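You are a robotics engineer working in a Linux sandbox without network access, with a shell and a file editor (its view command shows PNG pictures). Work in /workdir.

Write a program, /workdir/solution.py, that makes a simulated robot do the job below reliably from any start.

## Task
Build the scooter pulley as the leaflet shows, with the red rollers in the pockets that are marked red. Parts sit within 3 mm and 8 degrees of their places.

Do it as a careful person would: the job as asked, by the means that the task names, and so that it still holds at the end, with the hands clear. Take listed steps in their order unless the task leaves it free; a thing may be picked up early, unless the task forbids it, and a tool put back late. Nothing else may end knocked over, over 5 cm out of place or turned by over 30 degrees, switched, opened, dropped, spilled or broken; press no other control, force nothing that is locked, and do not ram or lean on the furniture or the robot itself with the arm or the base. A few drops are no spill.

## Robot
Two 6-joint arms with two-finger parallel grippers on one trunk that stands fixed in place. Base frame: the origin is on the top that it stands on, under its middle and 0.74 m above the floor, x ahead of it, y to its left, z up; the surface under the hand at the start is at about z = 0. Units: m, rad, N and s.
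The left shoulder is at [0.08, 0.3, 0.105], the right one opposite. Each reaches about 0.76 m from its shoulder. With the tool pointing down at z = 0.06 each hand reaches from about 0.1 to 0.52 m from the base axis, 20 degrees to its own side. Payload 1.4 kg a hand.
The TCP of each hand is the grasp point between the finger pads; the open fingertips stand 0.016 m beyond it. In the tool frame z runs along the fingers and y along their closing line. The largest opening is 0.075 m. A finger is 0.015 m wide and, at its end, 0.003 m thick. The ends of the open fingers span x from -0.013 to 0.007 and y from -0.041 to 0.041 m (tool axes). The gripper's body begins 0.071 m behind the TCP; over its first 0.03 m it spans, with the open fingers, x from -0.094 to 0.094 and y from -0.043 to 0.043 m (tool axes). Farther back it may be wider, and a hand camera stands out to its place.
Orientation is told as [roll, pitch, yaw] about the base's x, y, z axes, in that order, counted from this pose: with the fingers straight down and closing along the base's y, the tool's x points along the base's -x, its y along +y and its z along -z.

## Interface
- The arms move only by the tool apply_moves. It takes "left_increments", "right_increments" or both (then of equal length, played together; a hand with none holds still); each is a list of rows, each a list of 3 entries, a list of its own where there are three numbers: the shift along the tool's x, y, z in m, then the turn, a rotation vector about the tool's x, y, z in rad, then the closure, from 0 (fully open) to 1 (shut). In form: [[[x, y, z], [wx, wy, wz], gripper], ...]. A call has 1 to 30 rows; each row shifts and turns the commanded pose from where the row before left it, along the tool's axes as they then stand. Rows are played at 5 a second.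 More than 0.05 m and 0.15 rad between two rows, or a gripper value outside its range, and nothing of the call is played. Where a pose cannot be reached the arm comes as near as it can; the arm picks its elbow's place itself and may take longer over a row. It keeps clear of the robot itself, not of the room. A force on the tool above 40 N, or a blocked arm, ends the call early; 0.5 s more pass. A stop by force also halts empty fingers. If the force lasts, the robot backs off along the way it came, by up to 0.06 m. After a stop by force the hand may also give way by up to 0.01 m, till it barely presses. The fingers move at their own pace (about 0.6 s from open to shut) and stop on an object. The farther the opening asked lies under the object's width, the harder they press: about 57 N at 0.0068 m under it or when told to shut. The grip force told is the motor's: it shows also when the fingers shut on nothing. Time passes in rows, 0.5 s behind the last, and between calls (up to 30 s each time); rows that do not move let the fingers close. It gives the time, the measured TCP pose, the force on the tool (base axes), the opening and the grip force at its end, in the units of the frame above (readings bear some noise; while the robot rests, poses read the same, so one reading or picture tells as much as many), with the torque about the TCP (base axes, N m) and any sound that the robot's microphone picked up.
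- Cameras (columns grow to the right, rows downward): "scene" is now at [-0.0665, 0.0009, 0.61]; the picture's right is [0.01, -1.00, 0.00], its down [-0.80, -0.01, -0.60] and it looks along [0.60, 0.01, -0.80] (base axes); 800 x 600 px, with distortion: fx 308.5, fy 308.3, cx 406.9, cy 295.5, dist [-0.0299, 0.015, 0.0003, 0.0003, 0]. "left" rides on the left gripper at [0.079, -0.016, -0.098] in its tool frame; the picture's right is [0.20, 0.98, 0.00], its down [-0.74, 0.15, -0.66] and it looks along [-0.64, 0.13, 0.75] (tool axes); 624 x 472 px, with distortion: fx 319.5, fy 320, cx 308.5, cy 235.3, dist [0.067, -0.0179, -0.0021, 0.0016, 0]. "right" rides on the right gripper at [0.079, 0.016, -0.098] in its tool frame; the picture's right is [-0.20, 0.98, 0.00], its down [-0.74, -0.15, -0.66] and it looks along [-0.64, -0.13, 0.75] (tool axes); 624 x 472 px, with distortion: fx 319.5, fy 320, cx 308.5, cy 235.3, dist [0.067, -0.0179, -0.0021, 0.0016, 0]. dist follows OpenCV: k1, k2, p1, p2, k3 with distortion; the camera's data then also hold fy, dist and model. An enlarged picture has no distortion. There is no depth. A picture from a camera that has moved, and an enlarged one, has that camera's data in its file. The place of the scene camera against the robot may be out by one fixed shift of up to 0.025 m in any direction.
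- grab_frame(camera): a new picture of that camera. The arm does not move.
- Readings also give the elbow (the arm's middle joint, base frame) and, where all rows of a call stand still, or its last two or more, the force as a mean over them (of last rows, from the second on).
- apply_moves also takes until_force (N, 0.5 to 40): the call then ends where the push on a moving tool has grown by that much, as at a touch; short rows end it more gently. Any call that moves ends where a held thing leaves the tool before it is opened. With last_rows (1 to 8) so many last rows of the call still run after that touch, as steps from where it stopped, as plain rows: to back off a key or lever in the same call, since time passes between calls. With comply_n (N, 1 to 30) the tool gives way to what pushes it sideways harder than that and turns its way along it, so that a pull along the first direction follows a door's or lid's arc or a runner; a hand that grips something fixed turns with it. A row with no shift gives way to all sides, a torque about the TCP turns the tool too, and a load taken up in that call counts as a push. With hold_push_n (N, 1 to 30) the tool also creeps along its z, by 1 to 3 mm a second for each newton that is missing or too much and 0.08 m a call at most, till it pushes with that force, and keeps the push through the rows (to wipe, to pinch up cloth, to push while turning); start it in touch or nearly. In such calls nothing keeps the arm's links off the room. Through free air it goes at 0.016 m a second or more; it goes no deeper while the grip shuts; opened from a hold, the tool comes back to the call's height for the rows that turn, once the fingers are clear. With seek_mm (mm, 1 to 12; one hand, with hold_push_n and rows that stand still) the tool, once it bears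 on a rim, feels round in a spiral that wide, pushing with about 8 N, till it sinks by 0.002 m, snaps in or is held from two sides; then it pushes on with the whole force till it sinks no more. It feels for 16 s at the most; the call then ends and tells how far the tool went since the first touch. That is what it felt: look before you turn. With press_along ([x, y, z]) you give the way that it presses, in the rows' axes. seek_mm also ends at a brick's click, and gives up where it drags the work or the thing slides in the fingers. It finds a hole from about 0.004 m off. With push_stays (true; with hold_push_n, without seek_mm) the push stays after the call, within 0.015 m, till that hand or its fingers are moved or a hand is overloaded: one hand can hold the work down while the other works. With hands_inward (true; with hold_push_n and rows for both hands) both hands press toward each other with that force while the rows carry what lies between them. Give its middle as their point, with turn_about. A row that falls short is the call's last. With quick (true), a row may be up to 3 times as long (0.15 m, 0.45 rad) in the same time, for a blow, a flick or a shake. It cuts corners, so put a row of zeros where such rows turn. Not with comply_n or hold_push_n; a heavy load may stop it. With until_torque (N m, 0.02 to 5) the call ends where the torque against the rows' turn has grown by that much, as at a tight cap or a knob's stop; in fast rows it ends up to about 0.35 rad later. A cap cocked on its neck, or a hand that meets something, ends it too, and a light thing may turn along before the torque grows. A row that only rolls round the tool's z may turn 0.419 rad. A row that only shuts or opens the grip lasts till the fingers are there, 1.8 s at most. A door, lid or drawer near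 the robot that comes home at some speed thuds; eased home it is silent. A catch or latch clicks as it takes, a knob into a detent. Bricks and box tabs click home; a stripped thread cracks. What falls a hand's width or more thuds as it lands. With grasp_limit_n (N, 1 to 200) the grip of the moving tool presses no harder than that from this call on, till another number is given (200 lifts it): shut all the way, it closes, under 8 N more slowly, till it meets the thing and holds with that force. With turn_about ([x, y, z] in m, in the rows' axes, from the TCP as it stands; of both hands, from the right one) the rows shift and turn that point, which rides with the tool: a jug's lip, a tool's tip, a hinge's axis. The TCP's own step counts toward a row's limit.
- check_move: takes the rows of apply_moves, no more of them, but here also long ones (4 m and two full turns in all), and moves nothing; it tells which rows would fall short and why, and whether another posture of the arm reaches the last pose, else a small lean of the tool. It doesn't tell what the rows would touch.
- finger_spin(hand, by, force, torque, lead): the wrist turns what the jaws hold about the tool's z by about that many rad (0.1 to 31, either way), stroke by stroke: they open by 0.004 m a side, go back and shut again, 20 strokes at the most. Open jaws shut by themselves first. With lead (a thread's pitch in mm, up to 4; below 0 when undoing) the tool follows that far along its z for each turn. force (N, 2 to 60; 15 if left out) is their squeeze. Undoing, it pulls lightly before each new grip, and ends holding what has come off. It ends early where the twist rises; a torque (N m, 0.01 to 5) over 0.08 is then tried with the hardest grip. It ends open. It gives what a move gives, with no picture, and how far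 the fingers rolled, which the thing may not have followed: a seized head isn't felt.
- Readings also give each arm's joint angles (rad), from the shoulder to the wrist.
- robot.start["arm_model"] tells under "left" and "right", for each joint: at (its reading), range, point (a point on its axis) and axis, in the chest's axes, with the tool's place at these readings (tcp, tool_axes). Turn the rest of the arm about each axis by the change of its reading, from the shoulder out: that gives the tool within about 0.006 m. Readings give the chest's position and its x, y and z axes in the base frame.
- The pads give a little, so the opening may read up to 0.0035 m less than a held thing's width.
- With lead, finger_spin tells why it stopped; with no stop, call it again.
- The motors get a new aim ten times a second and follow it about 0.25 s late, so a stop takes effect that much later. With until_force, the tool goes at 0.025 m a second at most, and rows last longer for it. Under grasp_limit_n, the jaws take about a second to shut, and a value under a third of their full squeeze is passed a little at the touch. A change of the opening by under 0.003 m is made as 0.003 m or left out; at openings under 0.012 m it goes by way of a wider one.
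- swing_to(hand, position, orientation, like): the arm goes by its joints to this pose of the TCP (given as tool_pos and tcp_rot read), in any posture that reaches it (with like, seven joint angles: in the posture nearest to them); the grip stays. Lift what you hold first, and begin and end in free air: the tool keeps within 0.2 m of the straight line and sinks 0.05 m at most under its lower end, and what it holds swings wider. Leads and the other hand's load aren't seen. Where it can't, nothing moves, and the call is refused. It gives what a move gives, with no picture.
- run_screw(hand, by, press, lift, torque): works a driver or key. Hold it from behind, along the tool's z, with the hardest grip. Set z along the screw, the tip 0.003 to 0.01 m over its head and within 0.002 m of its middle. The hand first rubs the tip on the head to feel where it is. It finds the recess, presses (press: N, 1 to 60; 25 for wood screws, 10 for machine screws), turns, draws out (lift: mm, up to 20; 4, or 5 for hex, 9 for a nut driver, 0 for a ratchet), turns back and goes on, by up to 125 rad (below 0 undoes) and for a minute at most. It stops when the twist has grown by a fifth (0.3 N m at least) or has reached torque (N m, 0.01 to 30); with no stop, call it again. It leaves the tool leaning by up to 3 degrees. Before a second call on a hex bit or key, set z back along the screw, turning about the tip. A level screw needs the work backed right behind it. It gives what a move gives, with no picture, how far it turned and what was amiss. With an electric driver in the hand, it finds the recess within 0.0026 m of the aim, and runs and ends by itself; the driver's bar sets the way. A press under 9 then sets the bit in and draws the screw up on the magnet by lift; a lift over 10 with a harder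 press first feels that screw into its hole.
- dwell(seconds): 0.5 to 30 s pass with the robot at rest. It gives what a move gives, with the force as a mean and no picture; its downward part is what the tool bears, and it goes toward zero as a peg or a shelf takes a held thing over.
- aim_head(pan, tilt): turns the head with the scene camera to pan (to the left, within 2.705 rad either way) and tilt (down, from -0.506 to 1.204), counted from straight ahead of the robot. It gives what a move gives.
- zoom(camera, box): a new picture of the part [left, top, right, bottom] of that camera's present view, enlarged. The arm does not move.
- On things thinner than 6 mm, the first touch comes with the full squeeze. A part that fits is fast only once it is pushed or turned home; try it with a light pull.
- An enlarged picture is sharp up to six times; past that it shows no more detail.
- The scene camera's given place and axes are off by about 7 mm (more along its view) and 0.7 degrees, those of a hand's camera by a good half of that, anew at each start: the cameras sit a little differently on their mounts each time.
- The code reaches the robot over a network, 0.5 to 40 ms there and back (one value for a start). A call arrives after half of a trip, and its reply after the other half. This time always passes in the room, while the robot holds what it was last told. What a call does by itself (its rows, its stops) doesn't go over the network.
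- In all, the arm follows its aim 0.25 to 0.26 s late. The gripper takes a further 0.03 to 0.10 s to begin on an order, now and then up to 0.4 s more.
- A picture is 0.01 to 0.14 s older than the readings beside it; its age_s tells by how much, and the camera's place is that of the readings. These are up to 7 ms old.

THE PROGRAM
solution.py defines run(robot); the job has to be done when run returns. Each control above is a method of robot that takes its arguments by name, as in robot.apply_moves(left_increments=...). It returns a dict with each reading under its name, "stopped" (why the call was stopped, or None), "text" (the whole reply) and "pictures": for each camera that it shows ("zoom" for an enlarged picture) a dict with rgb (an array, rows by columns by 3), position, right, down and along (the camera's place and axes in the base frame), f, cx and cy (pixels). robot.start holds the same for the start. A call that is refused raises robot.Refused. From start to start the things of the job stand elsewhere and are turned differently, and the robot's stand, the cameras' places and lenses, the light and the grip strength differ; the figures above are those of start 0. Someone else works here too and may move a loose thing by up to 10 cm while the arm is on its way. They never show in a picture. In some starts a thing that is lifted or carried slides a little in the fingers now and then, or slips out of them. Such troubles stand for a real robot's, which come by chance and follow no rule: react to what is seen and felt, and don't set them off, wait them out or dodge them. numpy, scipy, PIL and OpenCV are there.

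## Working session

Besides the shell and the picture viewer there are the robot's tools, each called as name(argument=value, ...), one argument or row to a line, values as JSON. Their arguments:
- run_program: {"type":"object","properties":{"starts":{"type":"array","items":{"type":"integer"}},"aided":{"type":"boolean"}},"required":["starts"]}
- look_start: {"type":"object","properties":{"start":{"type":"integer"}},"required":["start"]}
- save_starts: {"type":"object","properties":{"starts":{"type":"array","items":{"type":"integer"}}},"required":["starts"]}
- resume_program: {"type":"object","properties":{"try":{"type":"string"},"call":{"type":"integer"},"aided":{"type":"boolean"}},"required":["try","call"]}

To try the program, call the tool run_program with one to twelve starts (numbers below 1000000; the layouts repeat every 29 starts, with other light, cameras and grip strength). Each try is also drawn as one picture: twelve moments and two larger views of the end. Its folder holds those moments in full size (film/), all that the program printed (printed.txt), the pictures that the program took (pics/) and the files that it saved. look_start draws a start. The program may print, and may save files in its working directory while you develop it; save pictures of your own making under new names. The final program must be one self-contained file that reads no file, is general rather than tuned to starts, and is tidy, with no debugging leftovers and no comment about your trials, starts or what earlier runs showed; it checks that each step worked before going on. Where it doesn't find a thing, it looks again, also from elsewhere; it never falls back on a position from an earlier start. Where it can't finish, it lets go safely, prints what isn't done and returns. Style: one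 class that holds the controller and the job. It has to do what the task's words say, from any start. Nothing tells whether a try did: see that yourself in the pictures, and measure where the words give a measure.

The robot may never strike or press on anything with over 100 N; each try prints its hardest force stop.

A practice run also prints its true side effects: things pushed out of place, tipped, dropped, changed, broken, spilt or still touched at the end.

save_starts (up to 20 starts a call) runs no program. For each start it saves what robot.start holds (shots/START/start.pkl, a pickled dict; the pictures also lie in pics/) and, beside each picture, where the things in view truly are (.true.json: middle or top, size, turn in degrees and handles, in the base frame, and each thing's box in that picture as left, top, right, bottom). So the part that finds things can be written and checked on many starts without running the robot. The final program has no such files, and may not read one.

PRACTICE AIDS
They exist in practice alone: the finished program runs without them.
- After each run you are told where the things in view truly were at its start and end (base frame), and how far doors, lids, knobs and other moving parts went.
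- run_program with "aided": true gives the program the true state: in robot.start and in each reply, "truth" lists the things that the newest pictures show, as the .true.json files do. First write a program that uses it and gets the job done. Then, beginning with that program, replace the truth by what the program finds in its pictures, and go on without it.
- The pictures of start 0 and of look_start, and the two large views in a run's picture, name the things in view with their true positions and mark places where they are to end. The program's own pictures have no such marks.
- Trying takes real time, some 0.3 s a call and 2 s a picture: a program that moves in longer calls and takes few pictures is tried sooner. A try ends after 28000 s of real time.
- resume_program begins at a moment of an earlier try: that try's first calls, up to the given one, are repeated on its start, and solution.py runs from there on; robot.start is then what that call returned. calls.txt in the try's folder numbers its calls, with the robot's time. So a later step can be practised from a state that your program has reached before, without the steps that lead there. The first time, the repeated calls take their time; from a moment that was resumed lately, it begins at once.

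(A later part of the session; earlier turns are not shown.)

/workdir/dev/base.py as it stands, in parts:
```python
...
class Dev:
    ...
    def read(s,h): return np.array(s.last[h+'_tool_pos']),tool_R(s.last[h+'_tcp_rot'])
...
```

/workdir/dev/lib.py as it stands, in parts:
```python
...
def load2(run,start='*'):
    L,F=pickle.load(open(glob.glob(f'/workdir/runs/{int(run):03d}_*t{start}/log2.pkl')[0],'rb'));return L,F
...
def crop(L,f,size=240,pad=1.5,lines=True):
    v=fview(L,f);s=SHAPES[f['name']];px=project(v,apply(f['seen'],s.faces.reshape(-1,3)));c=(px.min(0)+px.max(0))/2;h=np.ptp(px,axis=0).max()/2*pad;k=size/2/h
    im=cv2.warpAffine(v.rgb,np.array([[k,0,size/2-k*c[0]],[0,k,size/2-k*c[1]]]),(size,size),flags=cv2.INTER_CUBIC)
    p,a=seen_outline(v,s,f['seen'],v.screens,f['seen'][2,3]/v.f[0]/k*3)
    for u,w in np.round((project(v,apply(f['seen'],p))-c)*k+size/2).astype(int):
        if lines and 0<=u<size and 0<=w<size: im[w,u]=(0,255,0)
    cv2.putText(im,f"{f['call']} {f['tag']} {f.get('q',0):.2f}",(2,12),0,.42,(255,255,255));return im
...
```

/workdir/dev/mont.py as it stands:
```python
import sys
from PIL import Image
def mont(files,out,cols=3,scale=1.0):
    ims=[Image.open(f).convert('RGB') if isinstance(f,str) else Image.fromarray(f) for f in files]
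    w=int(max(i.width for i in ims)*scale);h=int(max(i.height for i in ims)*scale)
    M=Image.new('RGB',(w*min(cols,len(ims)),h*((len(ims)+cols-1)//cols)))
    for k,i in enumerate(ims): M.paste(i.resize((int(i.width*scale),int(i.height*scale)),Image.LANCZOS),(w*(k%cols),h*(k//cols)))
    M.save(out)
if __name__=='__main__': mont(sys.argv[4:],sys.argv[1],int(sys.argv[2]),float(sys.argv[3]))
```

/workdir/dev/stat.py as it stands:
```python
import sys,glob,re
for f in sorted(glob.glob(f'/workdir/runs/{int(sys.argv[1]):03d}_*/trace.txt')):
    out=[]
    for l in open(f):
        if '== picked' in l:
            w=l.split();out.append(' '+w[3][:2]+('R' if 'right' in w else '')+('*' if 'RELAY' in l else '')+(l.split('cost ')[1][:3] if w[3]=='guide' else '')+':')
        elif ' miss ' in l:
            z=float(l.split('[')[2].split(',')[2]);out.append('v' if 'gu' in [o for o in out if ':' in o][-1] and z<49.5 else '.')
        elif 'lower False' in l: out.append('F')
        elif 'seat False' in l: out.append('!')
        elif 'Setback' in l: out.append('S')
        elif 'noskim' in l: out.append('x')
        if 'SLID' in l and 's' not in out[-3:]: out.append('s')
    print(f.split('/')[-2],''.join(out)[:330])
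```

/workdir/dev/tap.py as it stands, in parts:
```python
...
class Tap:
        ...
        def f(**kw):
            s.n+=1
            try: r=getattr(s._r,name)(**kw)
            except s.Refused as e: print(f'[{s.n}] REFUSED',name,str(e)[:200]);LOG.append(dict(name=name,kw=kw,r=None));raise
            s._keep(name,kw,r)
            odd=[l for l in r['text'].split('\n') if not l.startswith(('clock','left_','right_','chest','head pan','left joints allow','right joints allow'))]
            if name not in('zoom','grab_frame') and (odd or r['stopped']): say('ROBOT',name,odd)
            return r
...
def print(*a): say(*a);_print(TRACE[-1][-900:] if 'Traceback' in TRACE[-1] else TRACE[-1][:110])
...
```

run_program(
  starts=[27,56,1,25,30,54],
  aided=true,
)

```text
start 27: the program ran to its end; ended at 734 s after 402 calls; force stops 0; side effects: none; picture: runs/028_start27/film.png
truly, at the start (base frame, m): red roller middle [0.409, 0.02, 0.024], turned -90.0 degrees; yellow roller middle [0.659, 0.019, 0.024], turned -90.0 degrees; red roller middle [0.354, 0.02, 0.024], turned -90.0 degrees; yellow roller middle [0.714, 0.018, 0.024], turned -90.0 degrees; red roller middle [0.299, 0.02, 0.024], turned -90.0 degrees; yellow roller middle [0.769, 0.018, 0.024], turned -90.0 degrees; pulley boss middle [0.348, -0.186, 0.029], turned 110.0 degrees; ramp plate middle [0.768, -0.102, 0.03], turned 180.0 degrees; guide shoe middle [0.385, -0.104, 0.023], turned -39.0 degrees; guide shoe middle [0.602, -0.196, 0.023], turned 142.0 degrees; guide shoe middle [0.22, -0.061, 0.023], turned 56.0 degrees; leaflet middle [0.536, -0.323, 0.133], turned 180.0 degrees; pulley board middle [0.534, -0.066, 0.015], turned 180.0 degrees; pulley sheave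 middle [0.534, -0.046, 0.037], turned 180.0 degrees
truly, at the end (base frame, m): red roller middle [0.547, -0.069, 0.034], turned -59.0 degrees; yellow roller middle [0.659, 0.019, 0.024], turned -90.0 degrees; red roller middle [0.546, -0.025, 0.034], turned 61.0 degrees; yellow roller middle [0.714, 0.018, 0.024], turned -90.0 degrees; red roller middle [0.508, -0.048, 0.034], turned 2.0 degrees; yellow roller middle [0.769, 0.018, 0.024], turned -90.0 degrees; pulley boss middle [0.533, -0.047, 0.029], turned 153.0 degrees; ramp plate middle [0.768, -0.102, 0.03], turned 180.0 degrees; guide shoe middle [0.385, -0.104, 0.023], turned -39.0 degrees; guide shoe middle [0.602, -0.196, 0.023], turned 142.0 degrees; guide shoe middle [0.22, -0.061, 0.023], turned 56.0 degrees; leaflet middle [0.536, -0.323, 0.133], turned 180.0 degrees; pulley board middle [0.534, -0.066, 0.015], turned 180.0 degrees; pulley sheave middle [0.533, -0.047, 0.037], turned -179.0 degrees
[242] Setback: the red roller does not go into its seat
[330] Setback: the red roller does not go into its seat
[368] Setback: the red roller is out of reach
[390] Setback: the red roller is out of reach
[399] Setback: the red roller is out of reach
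[399] Stopped: the red roller is out of reach
[399] Not done: yellow roller, yellow roller, yellow roller, ramp plate, guide shoe, guide shoe, guide shoe, r

start 56: the program ran to its end; ended at 560 s after 315 calls; force stops 0; side effects: none; picture: runs/028_start56/film.png
truly, at the start (base frame, m): red roller middle [0.409, 0.02, 0.024], turned -90.0 degrees; yellow roller middle [0.659, 0.019, 0.024], turned -90.0 degrees; red roller middle [0.354, 0.02, 0.024], turned -90.0 degrees; yellow roller middle [0.714, 0.018, 0.024], turned -90.0 degrees; red roller middle [0.299, 0.02, 0.024], turned -90.0 degrees; yellow roller middle [0.769, 0.018, 0.024], turned -90.0 degrees; pulley boss middle [0.348, -0.186, 0.029], turned 110.0 degrees; ramp plate middle [0.768, -0.102, 0.03], turned 180.0 degrees; guide shoe middle [0.385, -0.104, 0.023], turned -39.0 degrees; guide shoe middle [0.602, -0.196, 0.023], turned 142.0 degrees; guide shoe middle [0.22, -0.061, 0.023], turned 56.0 degrees; leaflet middle [0.536, -0.323, 0.133], turned 180.0 degrees; pulley board middle [0.534, -0.066, 0.015], turned 180.0 degrees; pulley sheave middle [0.534, -0.046, 0.037], turned 180.0 degrees
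truly, at the end (base frame, m): red roller middle [0.549, -0.067, 0.034], turned 123.0 degrees; yellow roller middle [0.523, -0.069, 0.034], turned 63.0 degrees; red roller middle [0.547, -0.023, 0.034], turned 63.0 degrees; yellow roller middle [0.521, -0.025, 0.034], turned -56.0 degrees; red roller middle [0.509, -0.048, 0.034], turned -177.0 degrees; yellow roller middle [0.769, 0.018, 0.024], turned -90.0 degrees; pulley boss middle [0.535, -0.046, 0.029], turned -80.0 degrees; ramp plate middle [0.768, -0.102, 0.03], turned 180.0 degrees; guide shoe middle [0.385, -0.104, 0.023], turned -39.0 degrees; guide shoe middle [0.602, -0.196, 0.023], turned 142.0 degrees; guide shoe middle [0.22, -0.061, 0.023], turned 56.0 degrees; leaflet middle [0.536, -0.323, 0.133], turned 180.0 degrees; pulley board middle [0.534, -0.066, 0.015], turned 180.0 degrees; pulley sheave middle [0.535, -0.046, 0.037], turned -177.0 degrees
[158] Setback: the red roller is no longer where it was seen
[297] drew board [-40.0,0.3,0.0] now [510.1,-67.5] 179.53
[297] Setback: the yellow roller is out of reach
[300] Setback: the yellow roller is out of reach
[303] Setback: the yellow roller is out of reach
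[306] Setback: the yellow roller is out of reach
[309] Setback: the yellow roller is out of reach
[312] Setback: the yellow roller is out of reach
[315] Setback: the yellow roller is out of reach
[315] Stopped: the yellow roller is out of reach
[315] Not done: yellow roller, ramp plate, guide shoe, guide shoe, guide shoe

start 1: the program ran to its end; ended at 1232 s after 730 calls; force stops 0; side effects: none; picture: runs/028_start1/film.png
truly, at the start (base frame, m): red roller middle [0.383, 0.01, 0.024], turned -91.0 degrees; yellow roller middle [0.633, 0.004, 0.024], turned -91.0 degrees; red roller middle [0.328, 0.011, 0.024], turned -91.0 degrees; yellow roller middle [0.688, 0.002, 0.024], turned -91.0 degrees; red roller middle [0.273, 0.012, 0.024], turned -91.0 degrees; yellow roller middle [0.743, 0.001, 0.024], turned -91.0 degrees; pulley boss middle [0.363, -0.131, 0.029], turned -87.0 degrees; ramp plate middle [0.74, -0.119, 0.03], turned 179.0 degrees; guide shoe middle [0.381, -0.204, 0.023], turned -97.0 degrees; guide shoe middle [0.622, -0.139, 0.023], turned 145.0 degrees; guide shoe middle [0.2, -0.093, 0.023], turned 52.0 degrees; leaflet middle [0.526, -0.333, 0.133], turned 179.0 degrees; pulley board middle [0.506, -0.079, 0.015], turned 179.0 degrees; pulley sheave middle [0.507, -0.059, 0.037], turned 179.0 degrees
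truly, at the end (base frame, m): yellow roller middle [0.495, -0.08, 0.034], turned -119.0 degrees; yellow roller middle [0.533, -0.057, 0.034], turned 2.0 degrees; red roller middle [0.481, -0.058, 0.034], turned 1.0 degrees; pulley boss middle [0.507, -0.058, 0.029], turned -100.0 degrees; ramp plate middle [0.507, -0.057, 0.051], turned -178.0 degrees; guide shoe middle [0.506, -0.017, 0.049], turned 91.0 degrees; guide shoe middle [0.543, -0.077, 0.049], turned -29.0 degrees; guide shoe middle [0.473, -0.078, 0.049], turned -148.0 degrees; leaflet middle [0.526, -0.333, 0.133], turned 179.0 degrees; pulley board middle [0.507, -0.078, 0.015], turned 179.0 degrees; pulley sheave middle [0.507, -0.058, 0.037], turned -179.0 degrees
[497] Setback: the guide shoe can't be brought to its seat as it is held
[562] Setback: the guide shoe can't be brought to its seat as it is held
[728] The pulley is built.

start 25: the program ran to its end; ended at 749 s after 398 calls; force stops 0; side effects: none; picture: runs/028_start25/film.png
truly, at the start (base frame, m): red roller middle [0.371, 0.01, 0.024], turned -93.0 degrees; yellow roller middle [0.62, -0.005, 0.024], turned -93.0 degrees; red roller middle [0.316, 0.013, 0.024], turned -93.0 degrees; yellow roller middle [0.675, -0.008, 0.024], turned -93.0 degrees; red roller middle [0.261, 0.017, 0.024], turned -93.0 degrees; yellow roller middle [0.73, -0.011, 0.024], turned -93.0 degrees; pulley boss middle [0.358, -0.123, 0.029], turned 92.0 degrees; ramp plate middle [0.723, -0.131, 0.03], turned 177.0 degrees; guide shoe middle [0.467, -0.169, 0.023], turned -2.0 degrees; guide shoe middle [0.375, -0.027, 0.023], turned 5.0 degrees; guide shoe middle [0.216, -0.051, 0.023], turned 65.0 degrees; leaflet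 middle [0.482, -0.347, 0.133], turned 179.0 degrees; pulley board middle [0.49, -0.082, 0.015], turned 177.0 degrees; pulley sheave middle [0.492, -0.062, 0.037], turned 177.0 degrees
truly, at the end (base frame, m): red roller middle [0.474, -0.081, 0.034], turned -134.0 degrees; yellow roller middle [0.509, -0.044, 0.034], turned -133.0 degrees; red roller middle [0.516, -0.068, 0.034], turned -14.0 degrees; yellow roller middle [0.466, -0.056, 0.034], turned 166.0 degrees; red roller middle [0.484, -0.038, 0.034], turned 106.0 degrees; yellow roller middle [0.498, -0.087, 0.034], turned 106.0 degrees; pulley boss middle [0.491, -0.062, 0.029], turned -57.0 degrees; ramp plate middle [0.334, -0.108, 0.023], turned 70.0 degrees; guide shoe middle [0.453, -0.176, 0.023], turned 2.0 degrees; guide shoe middle [0.375, -0.026, 0.023], turned 5.0 degrees; guide shoe middle [0.216, -0.051, 0.023], turned 65.0 degrees; leaflet middle [0.482, -0.347, 0.133], turned 179.0 degrees; pulley board middle [0.49, -0.082, 0.015], turned 177.0 degrees; pulley sheave middle [0.491, -0.063, 0.037], turned -14.0 degrees
[334] Setback: the ramp plate can't be brought to its seat as it is held
[341] Setback: the sheave is no longer where it was seen
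[353] Setback: the ramp plate can't be brought to its seat as it is held
[388] Setback: the ramp plate can't be brought to its seat as it is held
[396] Stopped: a part does not stay in its seat
[396] Not done: ramp plate, guide shoe, guide shoe, guide shoe

start 30: the program ran to its end; ended at 1037 s after 600 calls; force stops 0; side effects: none; picture: runs/028_start30/film.png
truly, at the start (base frame, m): red roller middle [0.383, 0.01, 0.024], turned -91.0 degrees; yellow roller middle [0.633, 0.004, 0.024], turned -91.0 degrees; red roller middle [0.328, 0.011, 0.024], turned -91.0 degrees; yellow roller middle [0.688, 0.002, 0.024], turned -91.0 degrees; red roller middle [0.273, 0.012, 0.024], turned -91.0 degrees; yellow roller middle [0.743, 0.001, 0.024], turned -91.0 degrees; pulley boss middle [0.363, -0.131, 0.029], turned -87.0 degrees; ramp plate middle [0.74, -0.119, 0.03], turned 179.0 degrees; guide shoe middle [0.381, -0.204, 0.023], turned -97.0 degrees; guide shoe middle [0.622, -0.139, 0.023], turned 145.0 degrees; guide shoe middle [0.2, -0.093, 0.023], turned 52.0 degrees; leaflet middle [0.526, -0.333, 0.133], turned 179.0 degrees; pulley board middle [0.506, -0.079, 0.015], turned 179.0 degrees; pulley sheave middle [0.507, -0.059, 0.037], turned 179.0 degrees
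truly, at the end (base frame, m): yellow roller middle [0.493, -0.079, 0.034], turned -125.0 degrees; yellow roller middle [0.532, -0.06, 0.034], turned -5.0 degrees; red roller middle [0.482, -0.055, 0.034], turned -7.0 degrees; yellow roller middle [0.496, -0.035, 0.034], turned -66.0 degrees; pulley boss middle [0.507, -0.058, 0.029], turned -139.0 degrees; ramp plate middle [0.507, -0.059, 0.051], turned 174.0 degrees; guide shoe middle [0.54, -0.082, 0.049], turned -35.0 degrees; guide shoe middle [0.511, -0.018, 0.049], turned 85.0 degrees; guide shoe middle [0.47, -0.075, 0.049], turned -156.0 degrees; leaflet middle [0.526, -0.333, 0.133], turned 179.0 degrees; pulley board middle [0.506, -0.079, 0.015], turned 179.0 degrees; pulley sheave middle [0.507, -0.058, 0.037], turned 175.0 degrees
[402] Setback: the guide shoe can't be brought to its seat as it is held
[491] Setback: the guide shoe can't be brought to its seat as it is held
[598] The pulley is built.

start 54: the program ran to its end; ended at 862 s after 492 calls; force stops 0; side effects: none; picture: runs/028_start54/film.png
truly, at the start (base frame, m): red roller middle [0.371, 0.01, 0.024], turned -93.0 degrees; yellow roller middle [0.62, -0.005, 0.024], turned -93.0 degrees; red roller middle [0.316, 0.013, 0.024], turned -93.0 degrees; yellow roller middle [0.675, -0.008, 0.024], turned -93.0 degrees; red roller middle [0.261, 0.017, 0.024], turned -93.0 degrees; yellow roller middle [0.73, -0.011, 0.024], turned -93.0 degrees; pulley boss middle [0.358, -0.123, 0.029], turned 92.0 degrees; ramp plate middle [0.723, -0.131, 0.03], turned 177.0 degrees; guide shoe middle [0.467, -0.169, 0.023], turned -2.0 degrees; guide shoe middle [0.375, -0.027, 0.023], turned 5.0 degrees;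 guide shoe middle [0.216, -0.051, 0.023], turned 65.0 degrees; leaflet middle [0.482, -0.347, 0.133], turned 179.0 degrees; pulley board middle [0.49, -0.082, 0.015], turned 177.0 degrees; pulley sheave middle [0.492, -0.062, 0.037], turned 177.0 degrees
truly, at the end (base frame, m): red roller middle [0.466, -0.061, 0.034], turned 177.0 degrees; yellow roller middle [0.478, -0.084, 0.034], turned 57.0 degrees; yellow roller middle [0.48, -0.04, 0.034], turned -59.0 degrees; pulley boss middle [0.491, -0.062, 0.029], turned -156.0 degrees; ramp plate middle [0.491, -0.062, 0.051], turned 57.0 degrees; guide shoe middle [0.456, -0.081, 0.049], turned -153.0 degrees; guide shoe middle [0.526, -0.084, 0.049], turned -33.0 degrees; guide shoe middle [0.494, -0.022, 0.049], turned 87.0 degrees; leaflet middle [0.482, -0.347, 0.133], turned 179.0 degrees; pulley board middle [0.49, -0.082, 0.015], turned 177.0 degrees; pulley sheave middle [0.492, -0.062, 0.037], turned 177.0 degrees
[37] Setback: the boss is no longer where it was seen
[490] The pulley is built.
```

```bash
cd /workdir; python dev/stat.py 28; awk -F'[][]' '$2>=135' runs/028_start27/trace.txt | cut -c1-150 | head -70
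```

```text
028_start1  boR:..... reR:..... reR:xx......F.....F... re:x.... yeR*: yeR:.... yeR*:x yeR:x......F.. yeR*:xx ye:.... raR*: raR:... raR:..... guR0.5:..vsvvvsvvvsvvvsvvF.s...s.vvsvvvsvSxx.s..vsvvvsvvvsvvvsvvvsvvvsF.vsvS guR0.2:...vvvvvvF...v guR*5.1: guR0.8:...vvvs guR*4.4: guR1.1:x....F..v
028_start25  boR:.... reR:... reR:x.... re:x.... yeR*: yeR:..... yeR*: yeR:x... yeR*: ye:... raR*: raR:......S.S.s.S raR:....S
028_start27  boR:.... reR:...... reR:x........ re: re:x......F.....F.....F.....F.....FSx re:xx........F......F....F....F....FSxx re:x.....!SSS
028_start30  boR:.... reR:..... reR:xx.... re:x.... yeR*: yeR:..... yeR*:xx yeR:x......F.. yeR*:xx ye:... raR*:x raR:... guR0.9:...vvvvvvvvF..Sxx..vsvv guR*4.6: guR0.6:x...vvvvvsvvvsvvFS guR0.6:..v guR*4.5: gu*5.9: guR1.5:..vv
028_start54 S boR:.... reR:... reR:x....s.. re:x.... yeR*: yeR:..... yeR*: yeR:x..... yeR*:xx ye:..... raR*: raR:....... gu2.2:...vvs guR*4.4: guR0.9:.....v guR*4.7: guR0.7:x..v
028_start56  boR:..... reR:..... reR:xx....S re:x.... ye*: yeR:.... ye*: ye:x....SSSSSSS
[158] sight red0.92[-4.5,139.5,4.3]/90
[162] sight red0.93[-5.9,140.3,3.2]/90
[167] == picked red roller left  cost 0.66 gap 13.0 at [-4.3,0.0,13.0] t 297.9
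[178] sight red0.92[-57.0,113.8,4.3]/90
[180] == picked red roller left  cost 0.21 gap 13.0 at [-3.6,0.0,15.0] t 314.3
[180]   noskim
[183]   miss [-2.7,-0.8,48.0,0.1,0.9,-0.1] q 0.64 0.87 held [-1.1,0.4,-0.9,-0.0,0.0,0.1]  
[185]   miss [-1.5,1.7,32.8,-0.2,-0.1,-0.1] q 0.61 0.56 held [-0.6,0.3,-1.4,0.0,-0.0,0.1]  
[188]   miss [-0.2,-0.0,32.5,-0.2,-0.0,-0.0] q 0.62 0.65 held [-0.5,0.3,-1.5,0.0,0.0,0.1]  
[190]   miss [2.3,0.6,29.5,0.2,-0.6,-0.1] q 0.64 0.55 held [-0.9,0.1,-1.1,0.0,-0.0,0.0]  
[192]   miss [3.4,0.6,29.4,0.3,-0.9,-0.3] q 0.64 0.57 held [-0.9,0.1,-1.1,-0.0,-0.0,0.0]  
[194]   miss [6.6,0.5,29.4,0.6,-2.3,-0.7] q 0.68 0.63 held [-0.9,0.1,-1.1,-0.0,-0.0,0.0]  
[194]   lower False [6.6,0.5,29.4,0.6,-2.3,-0.7] [-0.6, -0.2, 3.1]
[198]   miss [-1.0,3.0,35.0,0.2,-0.2,0.4] q 0.61 0.55 held [-0.8,0.2,-1.2,0.0,0.0,0.0]  
[203]   miss [0.7,0.5,32.4,0.0,-0.1,0.1] q 0.62 0.62 held [-1.0,0.0,-0.9,-0.0,-0.0,-0.0]  
[205]   miss [1.2,1.0,31.1,0.4,-0.3,-0.1] q 0.62 0.59 held [-0.9,0.1,-1.1,-0.0,-0.0,0.0]  
[207]   miss [2.8,0.6,29.4,0.3,-0.8,-0.4] q 0.64 0.57 held [-0.9,0.1,-1.1,0.0,-0.0,-0.0]  
[209]   miss [4.8,0.6,29.4,0.3,-1.4,-0.5] q 0.66 0.58 held [-0.9,0.1,-1.1,0.0,-0.0,0.0]  
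[209]   lower False [4.8,0.6,29.4,0.3,-1.4,-0.5] [1.3, -0.8, 2.7]
[211]   miss [-1.1,1.8,33.2,-0.2,-0.3,0.5] q 0.62 0.62 held [-0.5,0.3,-1.5,0.1,-0.0,0.1]  
[213]   miss [-0.5,0.6,32.5,0.2,0.1,0.2] q 0.63 0.62 held [-0.6,0.3,-1.4,0.0,-0.0,0.1]  
[215]   miss [1.7,0.2,29.6,0.1,-0.1,-0.1] q 0.62 0.59 held [-0.9,0.1,-1.1,0.0,-0.0,-0.0]  
[217]   miss [3.8,0.6,29.4,0.3,-0.7,-0.3] q 0.63 0.63 held [-0.9,0.1,-1.0,0.0,-0.0,-0.0]  
[219]   miss [5.8,0.6,29.4,0.3,-1.5,-0.7] q 0.65 0.57 held [-0.8,0.1,-1.1,-0.0,-0.0,0.0]  
[219]   lower False [5.8,0.6,29.4,0.3,-1.5,-0.7] [1.9, -0.5, 1.7]
[222]   miss [-0.5,1.4,32.0,-0.1,-0.1,0.5] q 0.62 0.6 held [-0.9,0.1,-1.1,-0.0,0.0,0.0]  
[224]   miss [-1.0,0.3,34.6,-0.1,0.0,-0.1] q 0.62 0.56 held [-0.5,0.3,-1.5,0.0,0.0,0.1]  
[226]   miss [2.8,-0.1,29.5,0.2,-0.6,-0.3] q 0.63 0.57 held [-0.9,0.1,-1.1,-0.0,-0.0,0.0]  
[228]   miss [4.5,0.6,29.5,0.4,-1.1,-0.2] q 0.65 0.63 held [-0.9,0.1,-1.1,-0.0,-0.0,0.0]  
[230]   miss [6.6,0.5,29.4,0.6,-1.8,-0.5] q 0.67 0.51 held [-0.9,0.1,-1.1,-0.0,-0.0,0.0]  
[230]   lower False [6.6,0.5,29.4,0.6,-1.8,-0.5] [-0.2, -0.3, 2.1]
[234]   miss [-2.0,3.9,31.9,0.0,-0.2,0.7] q 0.64 0.61 held [-0.9,0.1,-1.0,-0.0,0.0,0.0]  
[236]   miss [-1.2,-0.2,31.6,-0.0,0.4,-0.1] q 0.63 0.7 held [-0.5,0.3,-1.5,0.1,-0.0,0.1]  
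[238]   miss [2.0,0.6,29.5,0.3,-0.2,-0.1] q 0.62 0.58 held [-0.9,0.1,-1.1,0.0,-0.0,-0.0]  
[240]   miss [4.6,0.6,29.4,0.2,-1.0,-0.1] q 0.64 0.61 held [-0.9,0.1,-1.1,0.0,-0.0,-0.0]  
[242]   miss [5.5,0.6,29.4,0.3,-1.4,-0.2] q 0.66 0.55 held [-0.9,0.1,-1.1,0.0,-0.0,0.0]  
[242]   lower False [5.5,0.6,29.4,0.3,-1.4,-0.2] [1.2, -0.9, 1.2]
[242] Setback: the red roller does not go into its seat
[242]   noskim
[253] sight red0.94[-42.5,119.0,8.4]/90
[256] == picked red roller left  cost 0.1 gap 13.2 at [-2.5,-0.0,13.9] t 437.9
[256]   noskim
[256]   noskim
[260]   miss [5.0,-2.0,50.0,0.2,-0.1,-0.3] q 0.65 0.65 held [-2.1,0.4,-0.5,-0.0,-0.0,0.1]  
[262]   miss [-6.7,6.9,34.7,0.3,-0.0,0.9] q 0.63 0.68 held [-1.8,0.3,-0.8,-0.0,-0.0,0.0]  
[267]   miss [-0.1,-1.6,32.0,-0.1,0.4,-0.1] q 0.62 0.63 held [-1.3,0.2,-1.4,-0.0,0.0,0.0]  
[272]   miss [0.5,0.9,35.8,0.2,-0.1,-0.1] q 0.63 0.89 held [-2.2,0.4,-0.7,-0.0,0.0,0.1]  
[275]   miss [-0.7,0.6,34.5,-0.3,0.1,0.0] q 0.62 0.75 held [-2.1,0.4,-0.8,0.1,-0.0,0.1]  
[277]   miss [-0.9,0.9,29.8,0.1,-0.7,0.1] q 0.62 0.66 held [-1.3,0.1,-1.6,0.0,-0.0,0.0]  
[279]   miss [-0.3,0.8,29.8,0.3,-0.7,0.1] q 0.62 0.69 held [-1.3,0.1,-1.7,0.0,0.0,0.0]  
[281]   miss [3.6,1.0,29.9,0.4,-1.7,-0.3] q 0.63 0.65 held [-1.3,0.1,-1.7,0.1,0.0,0.0]  
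[281]   lower False [3.6,1.0,29.9,0.4,-1.7,-0.3] [-3.1, 1.9, 1.0]
[283]   miss [3.5,-1.2,32.5,0.0,-0.2,-0.4] q 0.63 0.73 held [-1.9,0.3,-1.0,0.1,-0.0,0.0]  
[288]   miss [-4.0,1.0,31.9,0.1,0.2,0.2] q 0.62 0.67 held [-1.2,0.1,-1.7,0.1,-0.0,0.0]  
[293]   miss [-0.5,0.6,32.1,0.1,0.1,0.1] q 0.64 0.57 held [-1.3,0.2,-1.8,0.0,0.0,0.0]  
[295]   miss [0.8,0.9,29.8,0.4,-0.5,0.1] q 0.62 0.76 held [-1.3,0.2,-1.7,0.0,0.0,0.1]  
[297]   miss [2.0,1.0,29.9,0.5,-1.0,0.0] q 0.63 0.66 held [-1.3,0.2,-1.7,0.0,0.0,0.1]  
[299]   miss [4.3,1.0,29.9,0.4,-1.7,-0.1] q 0.63 0.71 held [-1.3,0.2,-1.7,0.0,-0.0,0.0]  
[299]   lower False [4.3,1.0,29.9,0.4,-1.7,-0.1] [-3.5, 2.7, 0.0]
[304]   miss [1.6,0.5,34.6,0.2,-0.0,0.1] q 0.62 0.81 held [-2.2,0.4,-0.7,0.0,-0.0,0.1]  
[306]   miss [-0.9,-0.2,29.8,0.2,-0.1,0.1] q 0.63 0.67 held [-1.3,0.1,-1.8,0.0,-0.0,0.0]  
[308]   miss [0.4,0.3,29.8,0.3,-0.5,0.1] q 0.64 0.61 held [-1.3,0.2,-1.7,0.1,-0.0,0.0]  
[310]   miss [1.6,0.7,30.1,0.3,-0.7,0.0] q 0.63 0.74 held [-1.3,0.2,-1.7,0.0,-0.0,0.1]  
[310]   lower False [1.6,0.7,30.1,0.3,-0.7,0.0] [-0.8, 0.0, 0.7]
[313]   miss [1.6,1.1,31.9,-0.3,0.2,-0.1] q 0.61 0.69 held [-2.0,0.3,-0.9,0.0,-0.0,0.1]  
[315]   miss [-1.4,-0.3,29.9,0.2,-0.4,-0.0] q 0.62 0.73 held [-1.0,0.2,-2.0,0.1,0.0,0.0]  
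[317]   miss [0.1,-0.3,29.7,0.4,-0.5,0.1] q 0.63 0.53 held [-1.7,-0.1,-1.2,-0.1,0.0,0.1]  
[319]   miss [0.9,0.1,29.9,0.2,-1.0,-0.2] q 0.63 0.67 held [-1.2,0.1,-1.8,0.1,-0.0,0.0]  
[319]   lower False [0.9,0.1,29.9,0.2,-1.0,-0.2] [0.4, 0.2, 0.9]
[324]   miss [2.2,-0.7,33.0,0.2,-0.1,-0.0] q 0.62 0.74 held [-2.2,0.4,-0.7,0.0,-0.0,0.1]  
```

```bash
cd /workdir; awk -F'[][]' '$2>=318' runs/028_start25/trace.txt | cut -c1-170 | head -40; cat > /tmp/a.py <<'E'
exec(open('/workdir/dev/lib.py').read())
L,F=load2(28,56)
for n in range(277,293):
    r=L[n]['r'];h='right' if 'right' in str(list(L[n]['kw'].keys()))+str(L[n]['kw'].get('hand')) else 'left'
    print(n,L[n]['name'],h,r.get(h+'_tool_pos'),r.get(h+'_tcp_rot'),r.get(h+'_contact_force'),r.get(h+'_finger_gap'))
E
python /tmp/a.py
```

```text
[318]   miss [0.5,-0.2,32.6,8.6,-5.1,1.8] q 0.7 0.65 held [-1.4,0.2,2.7,1.2,-8.8,-4.4]  
[321]   miss [1.6,-0.1,28.7,0.5,-0.7,-4.8] q 0.67 0.6 held [-1.4,0.2,2.5,-0.0,-9.3,-0.2]  
[326]   miss [-0.2,0.5,28.9,0.4,-0.3,-1.9] q 0.65 0.66 held [-1.4,0.2,2.4,0.7,-9.3,-3.0]  
[331]   miss [0.7,-0.0,28.7,0.3,-0.5,-3.4] q 0.64 0.59 held [-1.6,0.2,2.4,0.2,-9.9,-1.0]  
[334]   miss [0.4,0.4,28.8,0.2,-0.1,-2.2] q 0.67 0.62 held [-1.6,0.2,2.5,0.3,-10.0,-0.7]  
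[334] Setback: the ramp plate can't be brought to its seat as it is held
[335]   miss [0.4,0.4,29.0,0.0,0.3,-119.7] q 0.69 0.62 held [-1.5,0.2,2.4,1.0,-9.9,-3.2]  
[341] Setback: the sheave is no longer where it was seen
[344]   miss [-5.7,-7.1,47.6,-7.5,5.3,-3.1] q 0.46 0.56 held [-5.4,0.0,-1.3,1.7,-23.3,-2.1] SLID 
[353]   miss [-2.4,-2.3,39.2,0.5,-1.4,-10.5] q 0.46 0.57 held [-5.7,0.1,-1.4,1.1,-25.1,-2.3] SLID 
[353] Setback: the ramp plate can't be brought to its seat as it is held
[364] sight ram0.74[-85.5,123.2,-10.3]/0
[366] == picked ramp plate right  cost 0.47 gap 25.3 at [-6.9,0.0,22.6] t 668.0
[369]   miss [4.9,-8.1,49.6,10.5,6.9,-1.4] q 0.44 0.71 held [-0.8,0.1,0.4,-0.3,0.1,-0.0]  
[378]   miss [-4.9,11.1,43.6,-9.5,-7.1,0.2] q 0.49 0.78 held [-3.0,0.0,-1.2,-0.4,-14.0,2.3]  
[383]   miss [4.1,-4.0,39.7,5.0,8.9,2.6] q 0.41 0.77 held [-2.8,0.0,-1.1,-1.0,-11.9,2.1]  
[388]   miss [-7.0,4.8,40.6,-12.8,-9.0,6.2] q 0.47 0.78 held [-2.6,0.2,-1.3,-1.5,-11.5,1.8]  
[388] Setback: the ramp plate can't be brought to its seat as it is held
[396] Stopped: a part does not stay in its seat
[396] Not done: ramp plate, guide shoe, guide shoe, guide shoe
277 apply_moves left [0.5191, -0.0147, 0.0845] [0.014, -0.504, -1.014] [-2.7, 1.7, -0.8] 0.0186
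278 apply_moves left [0.5194, -0.015, 0.0846] [0.014, -0.506, -1.014] [-0.7, 0.8, -0.8] 0.0699
279 zoom left None None None None
280 apply_moves left [0.2269, 0.4098, 0.0975] [-0.309, -0.183, 0.3] [2.0, 1.1, 1.1] 0.0699
281 apply_moves left [-0.0373, 0.5122, 0.1273] [0.0, -0.367, 2.0] [0.6, 0.0, -0.6] 0.0699
282 swing_to left [-0.0369, 0.5123, 0.1273] [-0.002, -0.367, 2.0] [0.0, 1.1, -0.6] 0.0699
283 apply_moves right [0.4834, -0.0995, 0.1037] [-0.035, -0.553, 0.784] [-2.9, -1.4, -0.6] 0.0339
284 swing_to right [0.4836, -0.1006, 0.1037] [-0.037, -0.551, 0.782] [0.5, 1.0, -0.5] 0.0339
285 apply_moves right [0.4866, -0.099, 0.0579] [-0.005, -0.475, 0.77] [-0.4, 0.2, 0.5] 0.0339
286 apply_moves right [0.4866, -0.0992, 0.0285] [0.014, -0.416, 0.759] [-0.3, 0.0, 1.1] 0.0339
287 apply_moves right [0.4872, -0.0993, 0.0278] [0.017, -0.419, 0.764] [0.2, -0.3, 3.1] 0.02
288 apply_moves right [0.4832, -0.0977, 0.0251] [-0.038, -0.52, 0.759] [10.4, 0.5, -5.8] 0.0203
289 apply_moves right [0.4857, -0.0976, 0.0253] [-0.03, -0.532, 0.751] [0.7, -0.3, -2.8] 0.02
290 apply_moves right [0.4858, -0.0979, 0.0253] [-0.033, -0.532, 0.751] [1.0, -0.1, 0.4] 0.0342
291 apply_moves right [0.2785, -0.2079, 0.1288] [0.003, -0.363, 0.402] [1.0, 0.9, 0.5] 0.0342
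292 swing_to right [0.2784, -0.2074, 0.1289] [0.005, -0.363, 0.403] [-0.1, -0.7, 0.0] 0.0342
```

```bash
cd /workdir
grep -B3 -A3 "seat False" runs/028_start27/trace.txt | cut -c1-170; awk -F'[][]' '$2>=288 && $2<319' runs/028_start25/trace.txt | cut -c1-150; cat > /tmp/a.py <<'E'
exec(open('/workdir/dev/lib.py').read())
L,F=load2(28,27);f=[x for x in F if x['tag']=='seat'][-1];ims=[crop(L,f,500,3)]
for n in sorted({x['call'] for x in F if x['call']>f['call']})[:2]:
    ims.append(crop(L,max([x for x in F if x['call']==n],key=lambda x:x['q']),500,3))
L,F=load2(28,25)
ims+=[crop(L,x,500,1.2) for x in F if x['tag']=='load' and x['call'] in(318,321,326)]
mont(ims,'/tmp/m.png',3)
E
python /tmp/a.py
```

```text
[357]   miss [1.0,0.1,31.3,0.2,-0.2,-0.1] q 0.62 0.68 held [0.0,0.2,-0.7,0.0,-0.0,0.0]  
[359]   miss [2.4,0.2,28.6,0.2,-0.6,-0.1] q 0.63 0.54 held [-0.2,0.1,-0.4,0.0,-0.0,-0.0]  
[359]   lower True [2.4,0.2,28.6,0.2,-0.6,-0.1] [0.4, 0.9, 0.3]
[364]   seat False [-3.3,-0.6,22.4,0.0,-0.0,4.5] 0.61 [0.32 0.31 0.32 0.45] 
[368] sight red0.47[-13.9,-24.4,17.1]/90
[368] Setback: the red roller is out of reach
[374] survey red0.47 ram0.76 yel0.87 yel0.87 yel0.86 gui0.73 gui0.59 gui0.58
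[298] sight ram0.67[-130.9,142.6,-0.8]/0
[302] sight ram0.69[-131.3,142.0,-0.8]/1
[305] == picked ramp plate right  cost 0.49 gap 25.3 at [-6.4,0.0,22.9] t 528.7
[309]   miss [1.6,3.9,45.8,-0.4,0.3,-1.0] q 0.62 0.61 held [0.3,0.1,4.0,-0.2,1.9,1.0]  
[318]   miss [0.5,-0.2,32.6,8.6,-5.1,1.8] q 0.7 0.65 held [-1.4,0.2,2.7,1.2,-8.8,-4.4]  
```

View /tmp/m.png

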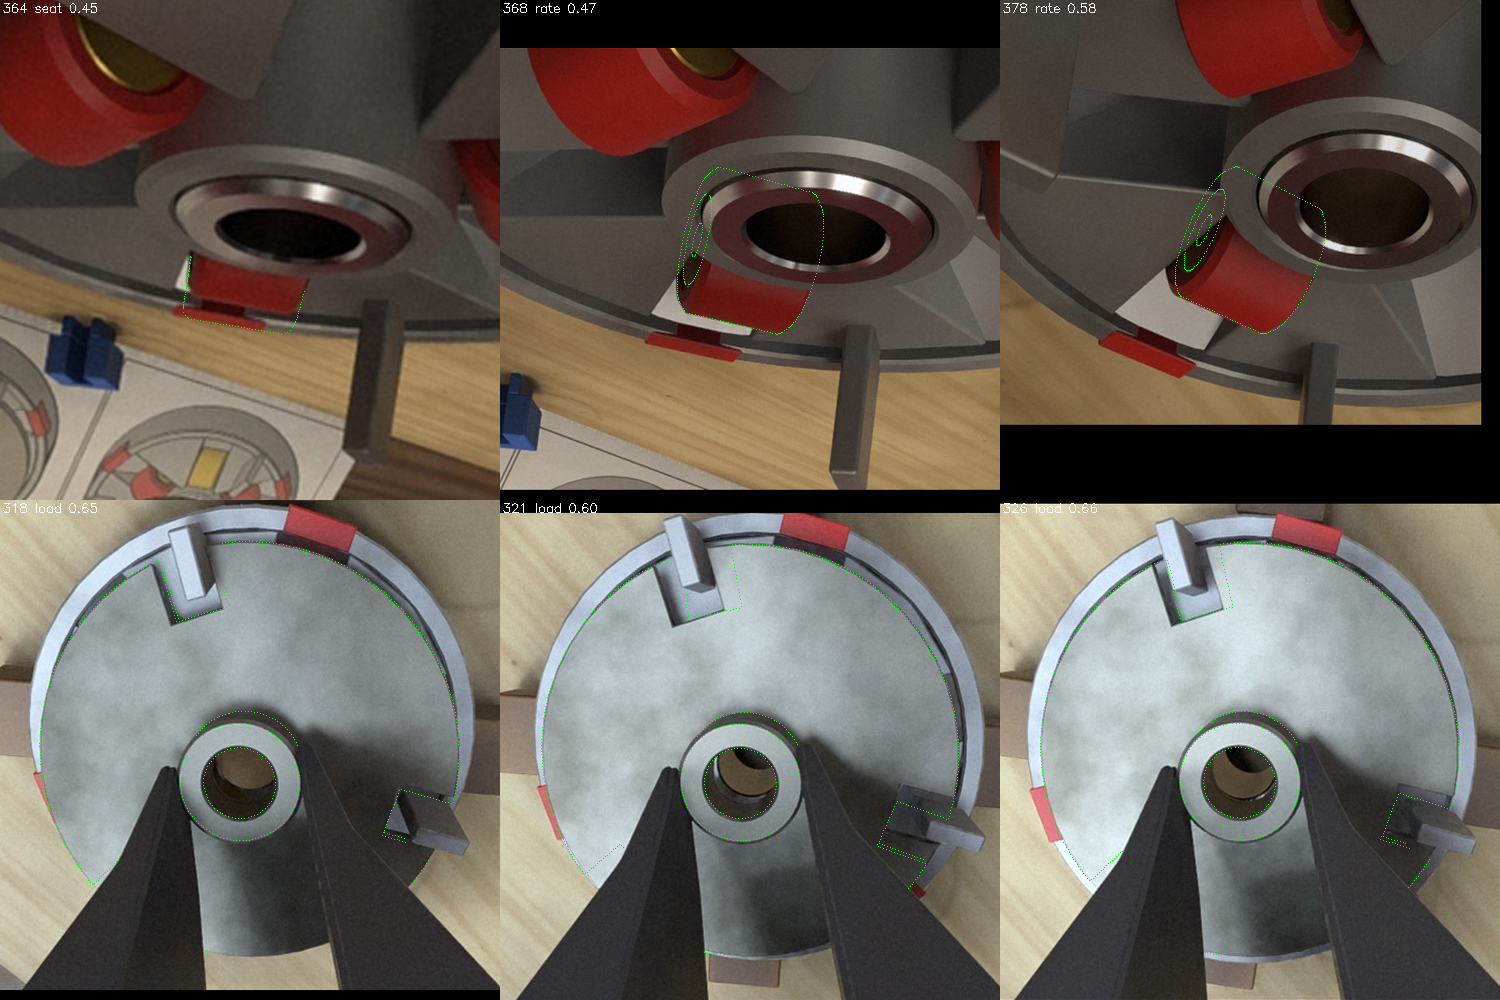

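```bash
cd /workdir; sh() { awk -F'[][]' -v a=$2 -v b=$3 '$2>=a && $2<b' runs/028_start$1/trace.txt | sed -E 's/ q [0-9.]+ / q/; s/held \[([^,]*),[^,]*,([^,]*),[^,]*,([^,]*),[^]]*\]/h[\1,\2,\3]/; s/  +/ /g; s/miss //' | cut -c1-150; }; sh 30 362 412; echo; sh 30 452 500
```

```text
[362] [0.1,0.9,51.8,0.4,-0.0,-0.5] q0.83 h[1.8,-0.7,0.1] plate [0.1,-0.4,28.2,-0.4,0.4,-0.5] notch [0.1,-0.8,-0.6]
[365] [0.3,0.1,52.8,0.3,-0.2,-0.1] q0.83 h[1.8,-0.8,0.1] plate [0.0,-0.4,28.2,-0.4,0.5,-0.8] notch [0.0,-1.0,-0.6]
[369] [3.3,-0.2,38.6,0.0,-0.2,2.6] q0.8 h[1.9,-0.9,-0.0] plate [-0.2,0.2,28.1,-0.0,1.5,-0.6] notch [-0.3,-0.2,-1.5]
[373] [3.4,-0.2,38.5,0.1,0.2,0.8] q0.84 h[1.9,-0.9,-0.1] plate [-0.1,0.3,28.2,-0.1,1.4,-0.6] notch [-0.1,-0.1,-1.3]
[377] [3.4,-0.2,38.5,0.5,0.3,-0.2] q0.78 h[1.8,-0.8,-0.0] plate [0.0,0.3,28.3,-0.1,0.9,-0.5] notch [0.0,-0.1,-0.8]
[379] [3.4,-0.2,38.3,0.4,0.2,-0.0] q0.82 h[1.9,-0.9,-0.2] plate [0.1,0.3,28.4,0.2,0.8,-0.6] notch [0.1,-0.1,-0.6]
[381] [3.3,-0.2,37.6,0.3,-1.0,-0.2] q0.79 h[1.6,-0.3,0.8] plate [0.1,0.2,28.5,0.3,0.7,-0.6] notch [0.1,-0.2,-0.5]
[385] [3.4,-0.2,38.6,0.4,1.2,0.0] q0.79 h[1.9,-1.0,-0.1] plate [0.2,0.2,28.3,-0.1,1.2,-0.8] notch [0.1,-0.4,-1.1]
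[389] [3.4,-0.1,38.4,0.6,0.4,-0.1] q0.78 h[1.7,-0.7,-0.0] plate [0.4,0.2,28.3,-0.0,1.1,-0.7] notch [0.4,-0.3,-1.0]
[393] [3.5,-0.2,38.7,0.7,0.5,-0.0] q0.82 h[1.9,-1.0,-0.2] plate [0.5,0.3,28.2,0.1,1.5,-0.6] notch [0.5,-0.2,-1.3]
[394] lower False [2.0,-0.1,43.2,0.4,0.0,-0.1] [-2.1, -2.3, -0.2]
[398] [2.8,1.5,52.7,-0.4,-0.0,1.1] q0.83 h[1.5,0.0,-0.2] plate [0.5,0.3,28.1,-0.0,0.5,3.1] notch [0.5,2.5,-0.7]
[401] [-0.1,0.3,52.1,0.3,-0.2,0.1] q0.83 h[1.6,-0.1,-0.0] plate [2.7,-0.5,29.1,-0.3,-1.3,4.3] notch [2.5,2.6,1.5]
[402] Setback: the guide shoe can't be brought to its seat as it is held
[402] noskim
[402] noskim
[407] [-3.9,2.0,64.8,0.0,0.6,-0.4] q0.81 h[1.7,-0.3,-0.0] plate [1.1,0.4,28.1,0.8,-0.3,4.1] notch [-1.0,3.7,-1.0]

[453] [-3.0,-1.0,72.1,-0.2,-9.6,0.4] q0.87 h[2.1,-3.4,10.6] plate [0.4,-0.3,28.2,-0.2,0.6,-0.7] notch [0.4,-0.9,-0.7]
[456] [0.9,0.9,52.8,0.1,-0.2,-0.1] q0.88 h[2.2,-3.6,10.8] plate [0.6,-0.4,28.4,-0.2,-0.1,-1.3] notch [0.6,-1.3,-0.0]
[458] [-0.4,0.6,52.4,0.2,0.3,-0.1] q0.88 h[2.3,-3.7,10.7] plate [0.7,-0.4,28.4,-0.2,-0.2,-1.2] notch [0.6,-1.3,0.0]
[462] [2.5,0.3,37.1,1.2,1.7,-0.3] q0.75 h[1.5,-2.8,9.1] plate [0.9,-0.4,28.4,-0.2,0.9,-2.5] notch [0.8,-2.2,-0.8]
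[464] [1.5,0.1,36.5,-0.4,3.5,0.4] q0.71 h[0.6,-2.2,5.7] plate [0.9,-0.4,28.3,-0.3,1.0,-2.6] notch [0.8,-2.3,-0.9]
[466] [2.0,-0.1,37.6,0.3,-2.7,-0.3] q0.76 h[1.6,-3.0,8.8] plate [0.9,-0.3,28.2,-0.1,1.3,-2.4] notch [0.8,-2.0,-1.2]
[470] [2.5,0.0,37.6,1.0,0.3,0.5] q0.78 h[1.8,-3.2,9.1] plate [0.8,-0.5,28.3,-0.1,1.0,-2.3] notch [0.8,-2.1,-0.9]
[474] [3.2,-0.2,38.7,0.9,-1.2,0.8] q0.86 h[2.6,-4.2,10.6] SLID plate [0.7,-0.6,28.3,-0.2,1.1,-2.1] notch [0.7,-2.1,-1.0]
[478] [3.4,-0.2,38.4,0.9,-0.3,0.6] q0.76 h[2.5,-4.0,11.5] SLID plate [0.7,-0.7,28.4,-0.3,1.0,-2.1] notch [0.7,-2.2,-0.8]
[480] [3.4,-0.2,38.4,0.8,-0.3,0.5] q0.86 h[2.6,-4.0,11.5] SLID plate [0.7,-0.6,28.4,-0.2,1.1,-2.2] notch [0.7,-2.2,-0.9]
[484] [3.5,-0.2,38.3,1.1,0.8,0.8] q0.74 h[2.5,-4.0,11.4] SLID plate [0.8,-0.6,28.4,-0.3,1.0,-2.3] notch [0.7,-2.2,-0.8]
[486] [3.5,-0.2,38.1,1.0,0.6,0.5] q0.83 h[2.5,-4.0,11.4] SLID plate [0.9,-0.5,28.4,-0.3,1.1,-2.4] notch [0.8,-2.2,-0.8]
[490] [3.4,-0.1,38.1,1.5,0.6,1.2] q0.76 h[2.5,-4.0,11.6] SLID plate [0.8,-0.5,28.4,-0.3,1.1,-2.4] notch [0.7,-2.1,-0.9]
[491] lower False [0.6,-2.6,41.9,1.3,0.5,0.6] [-4.1, -1.8, -0.3]
[491] Setback: the guide shoe can't be brought to its seat as it is held
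```

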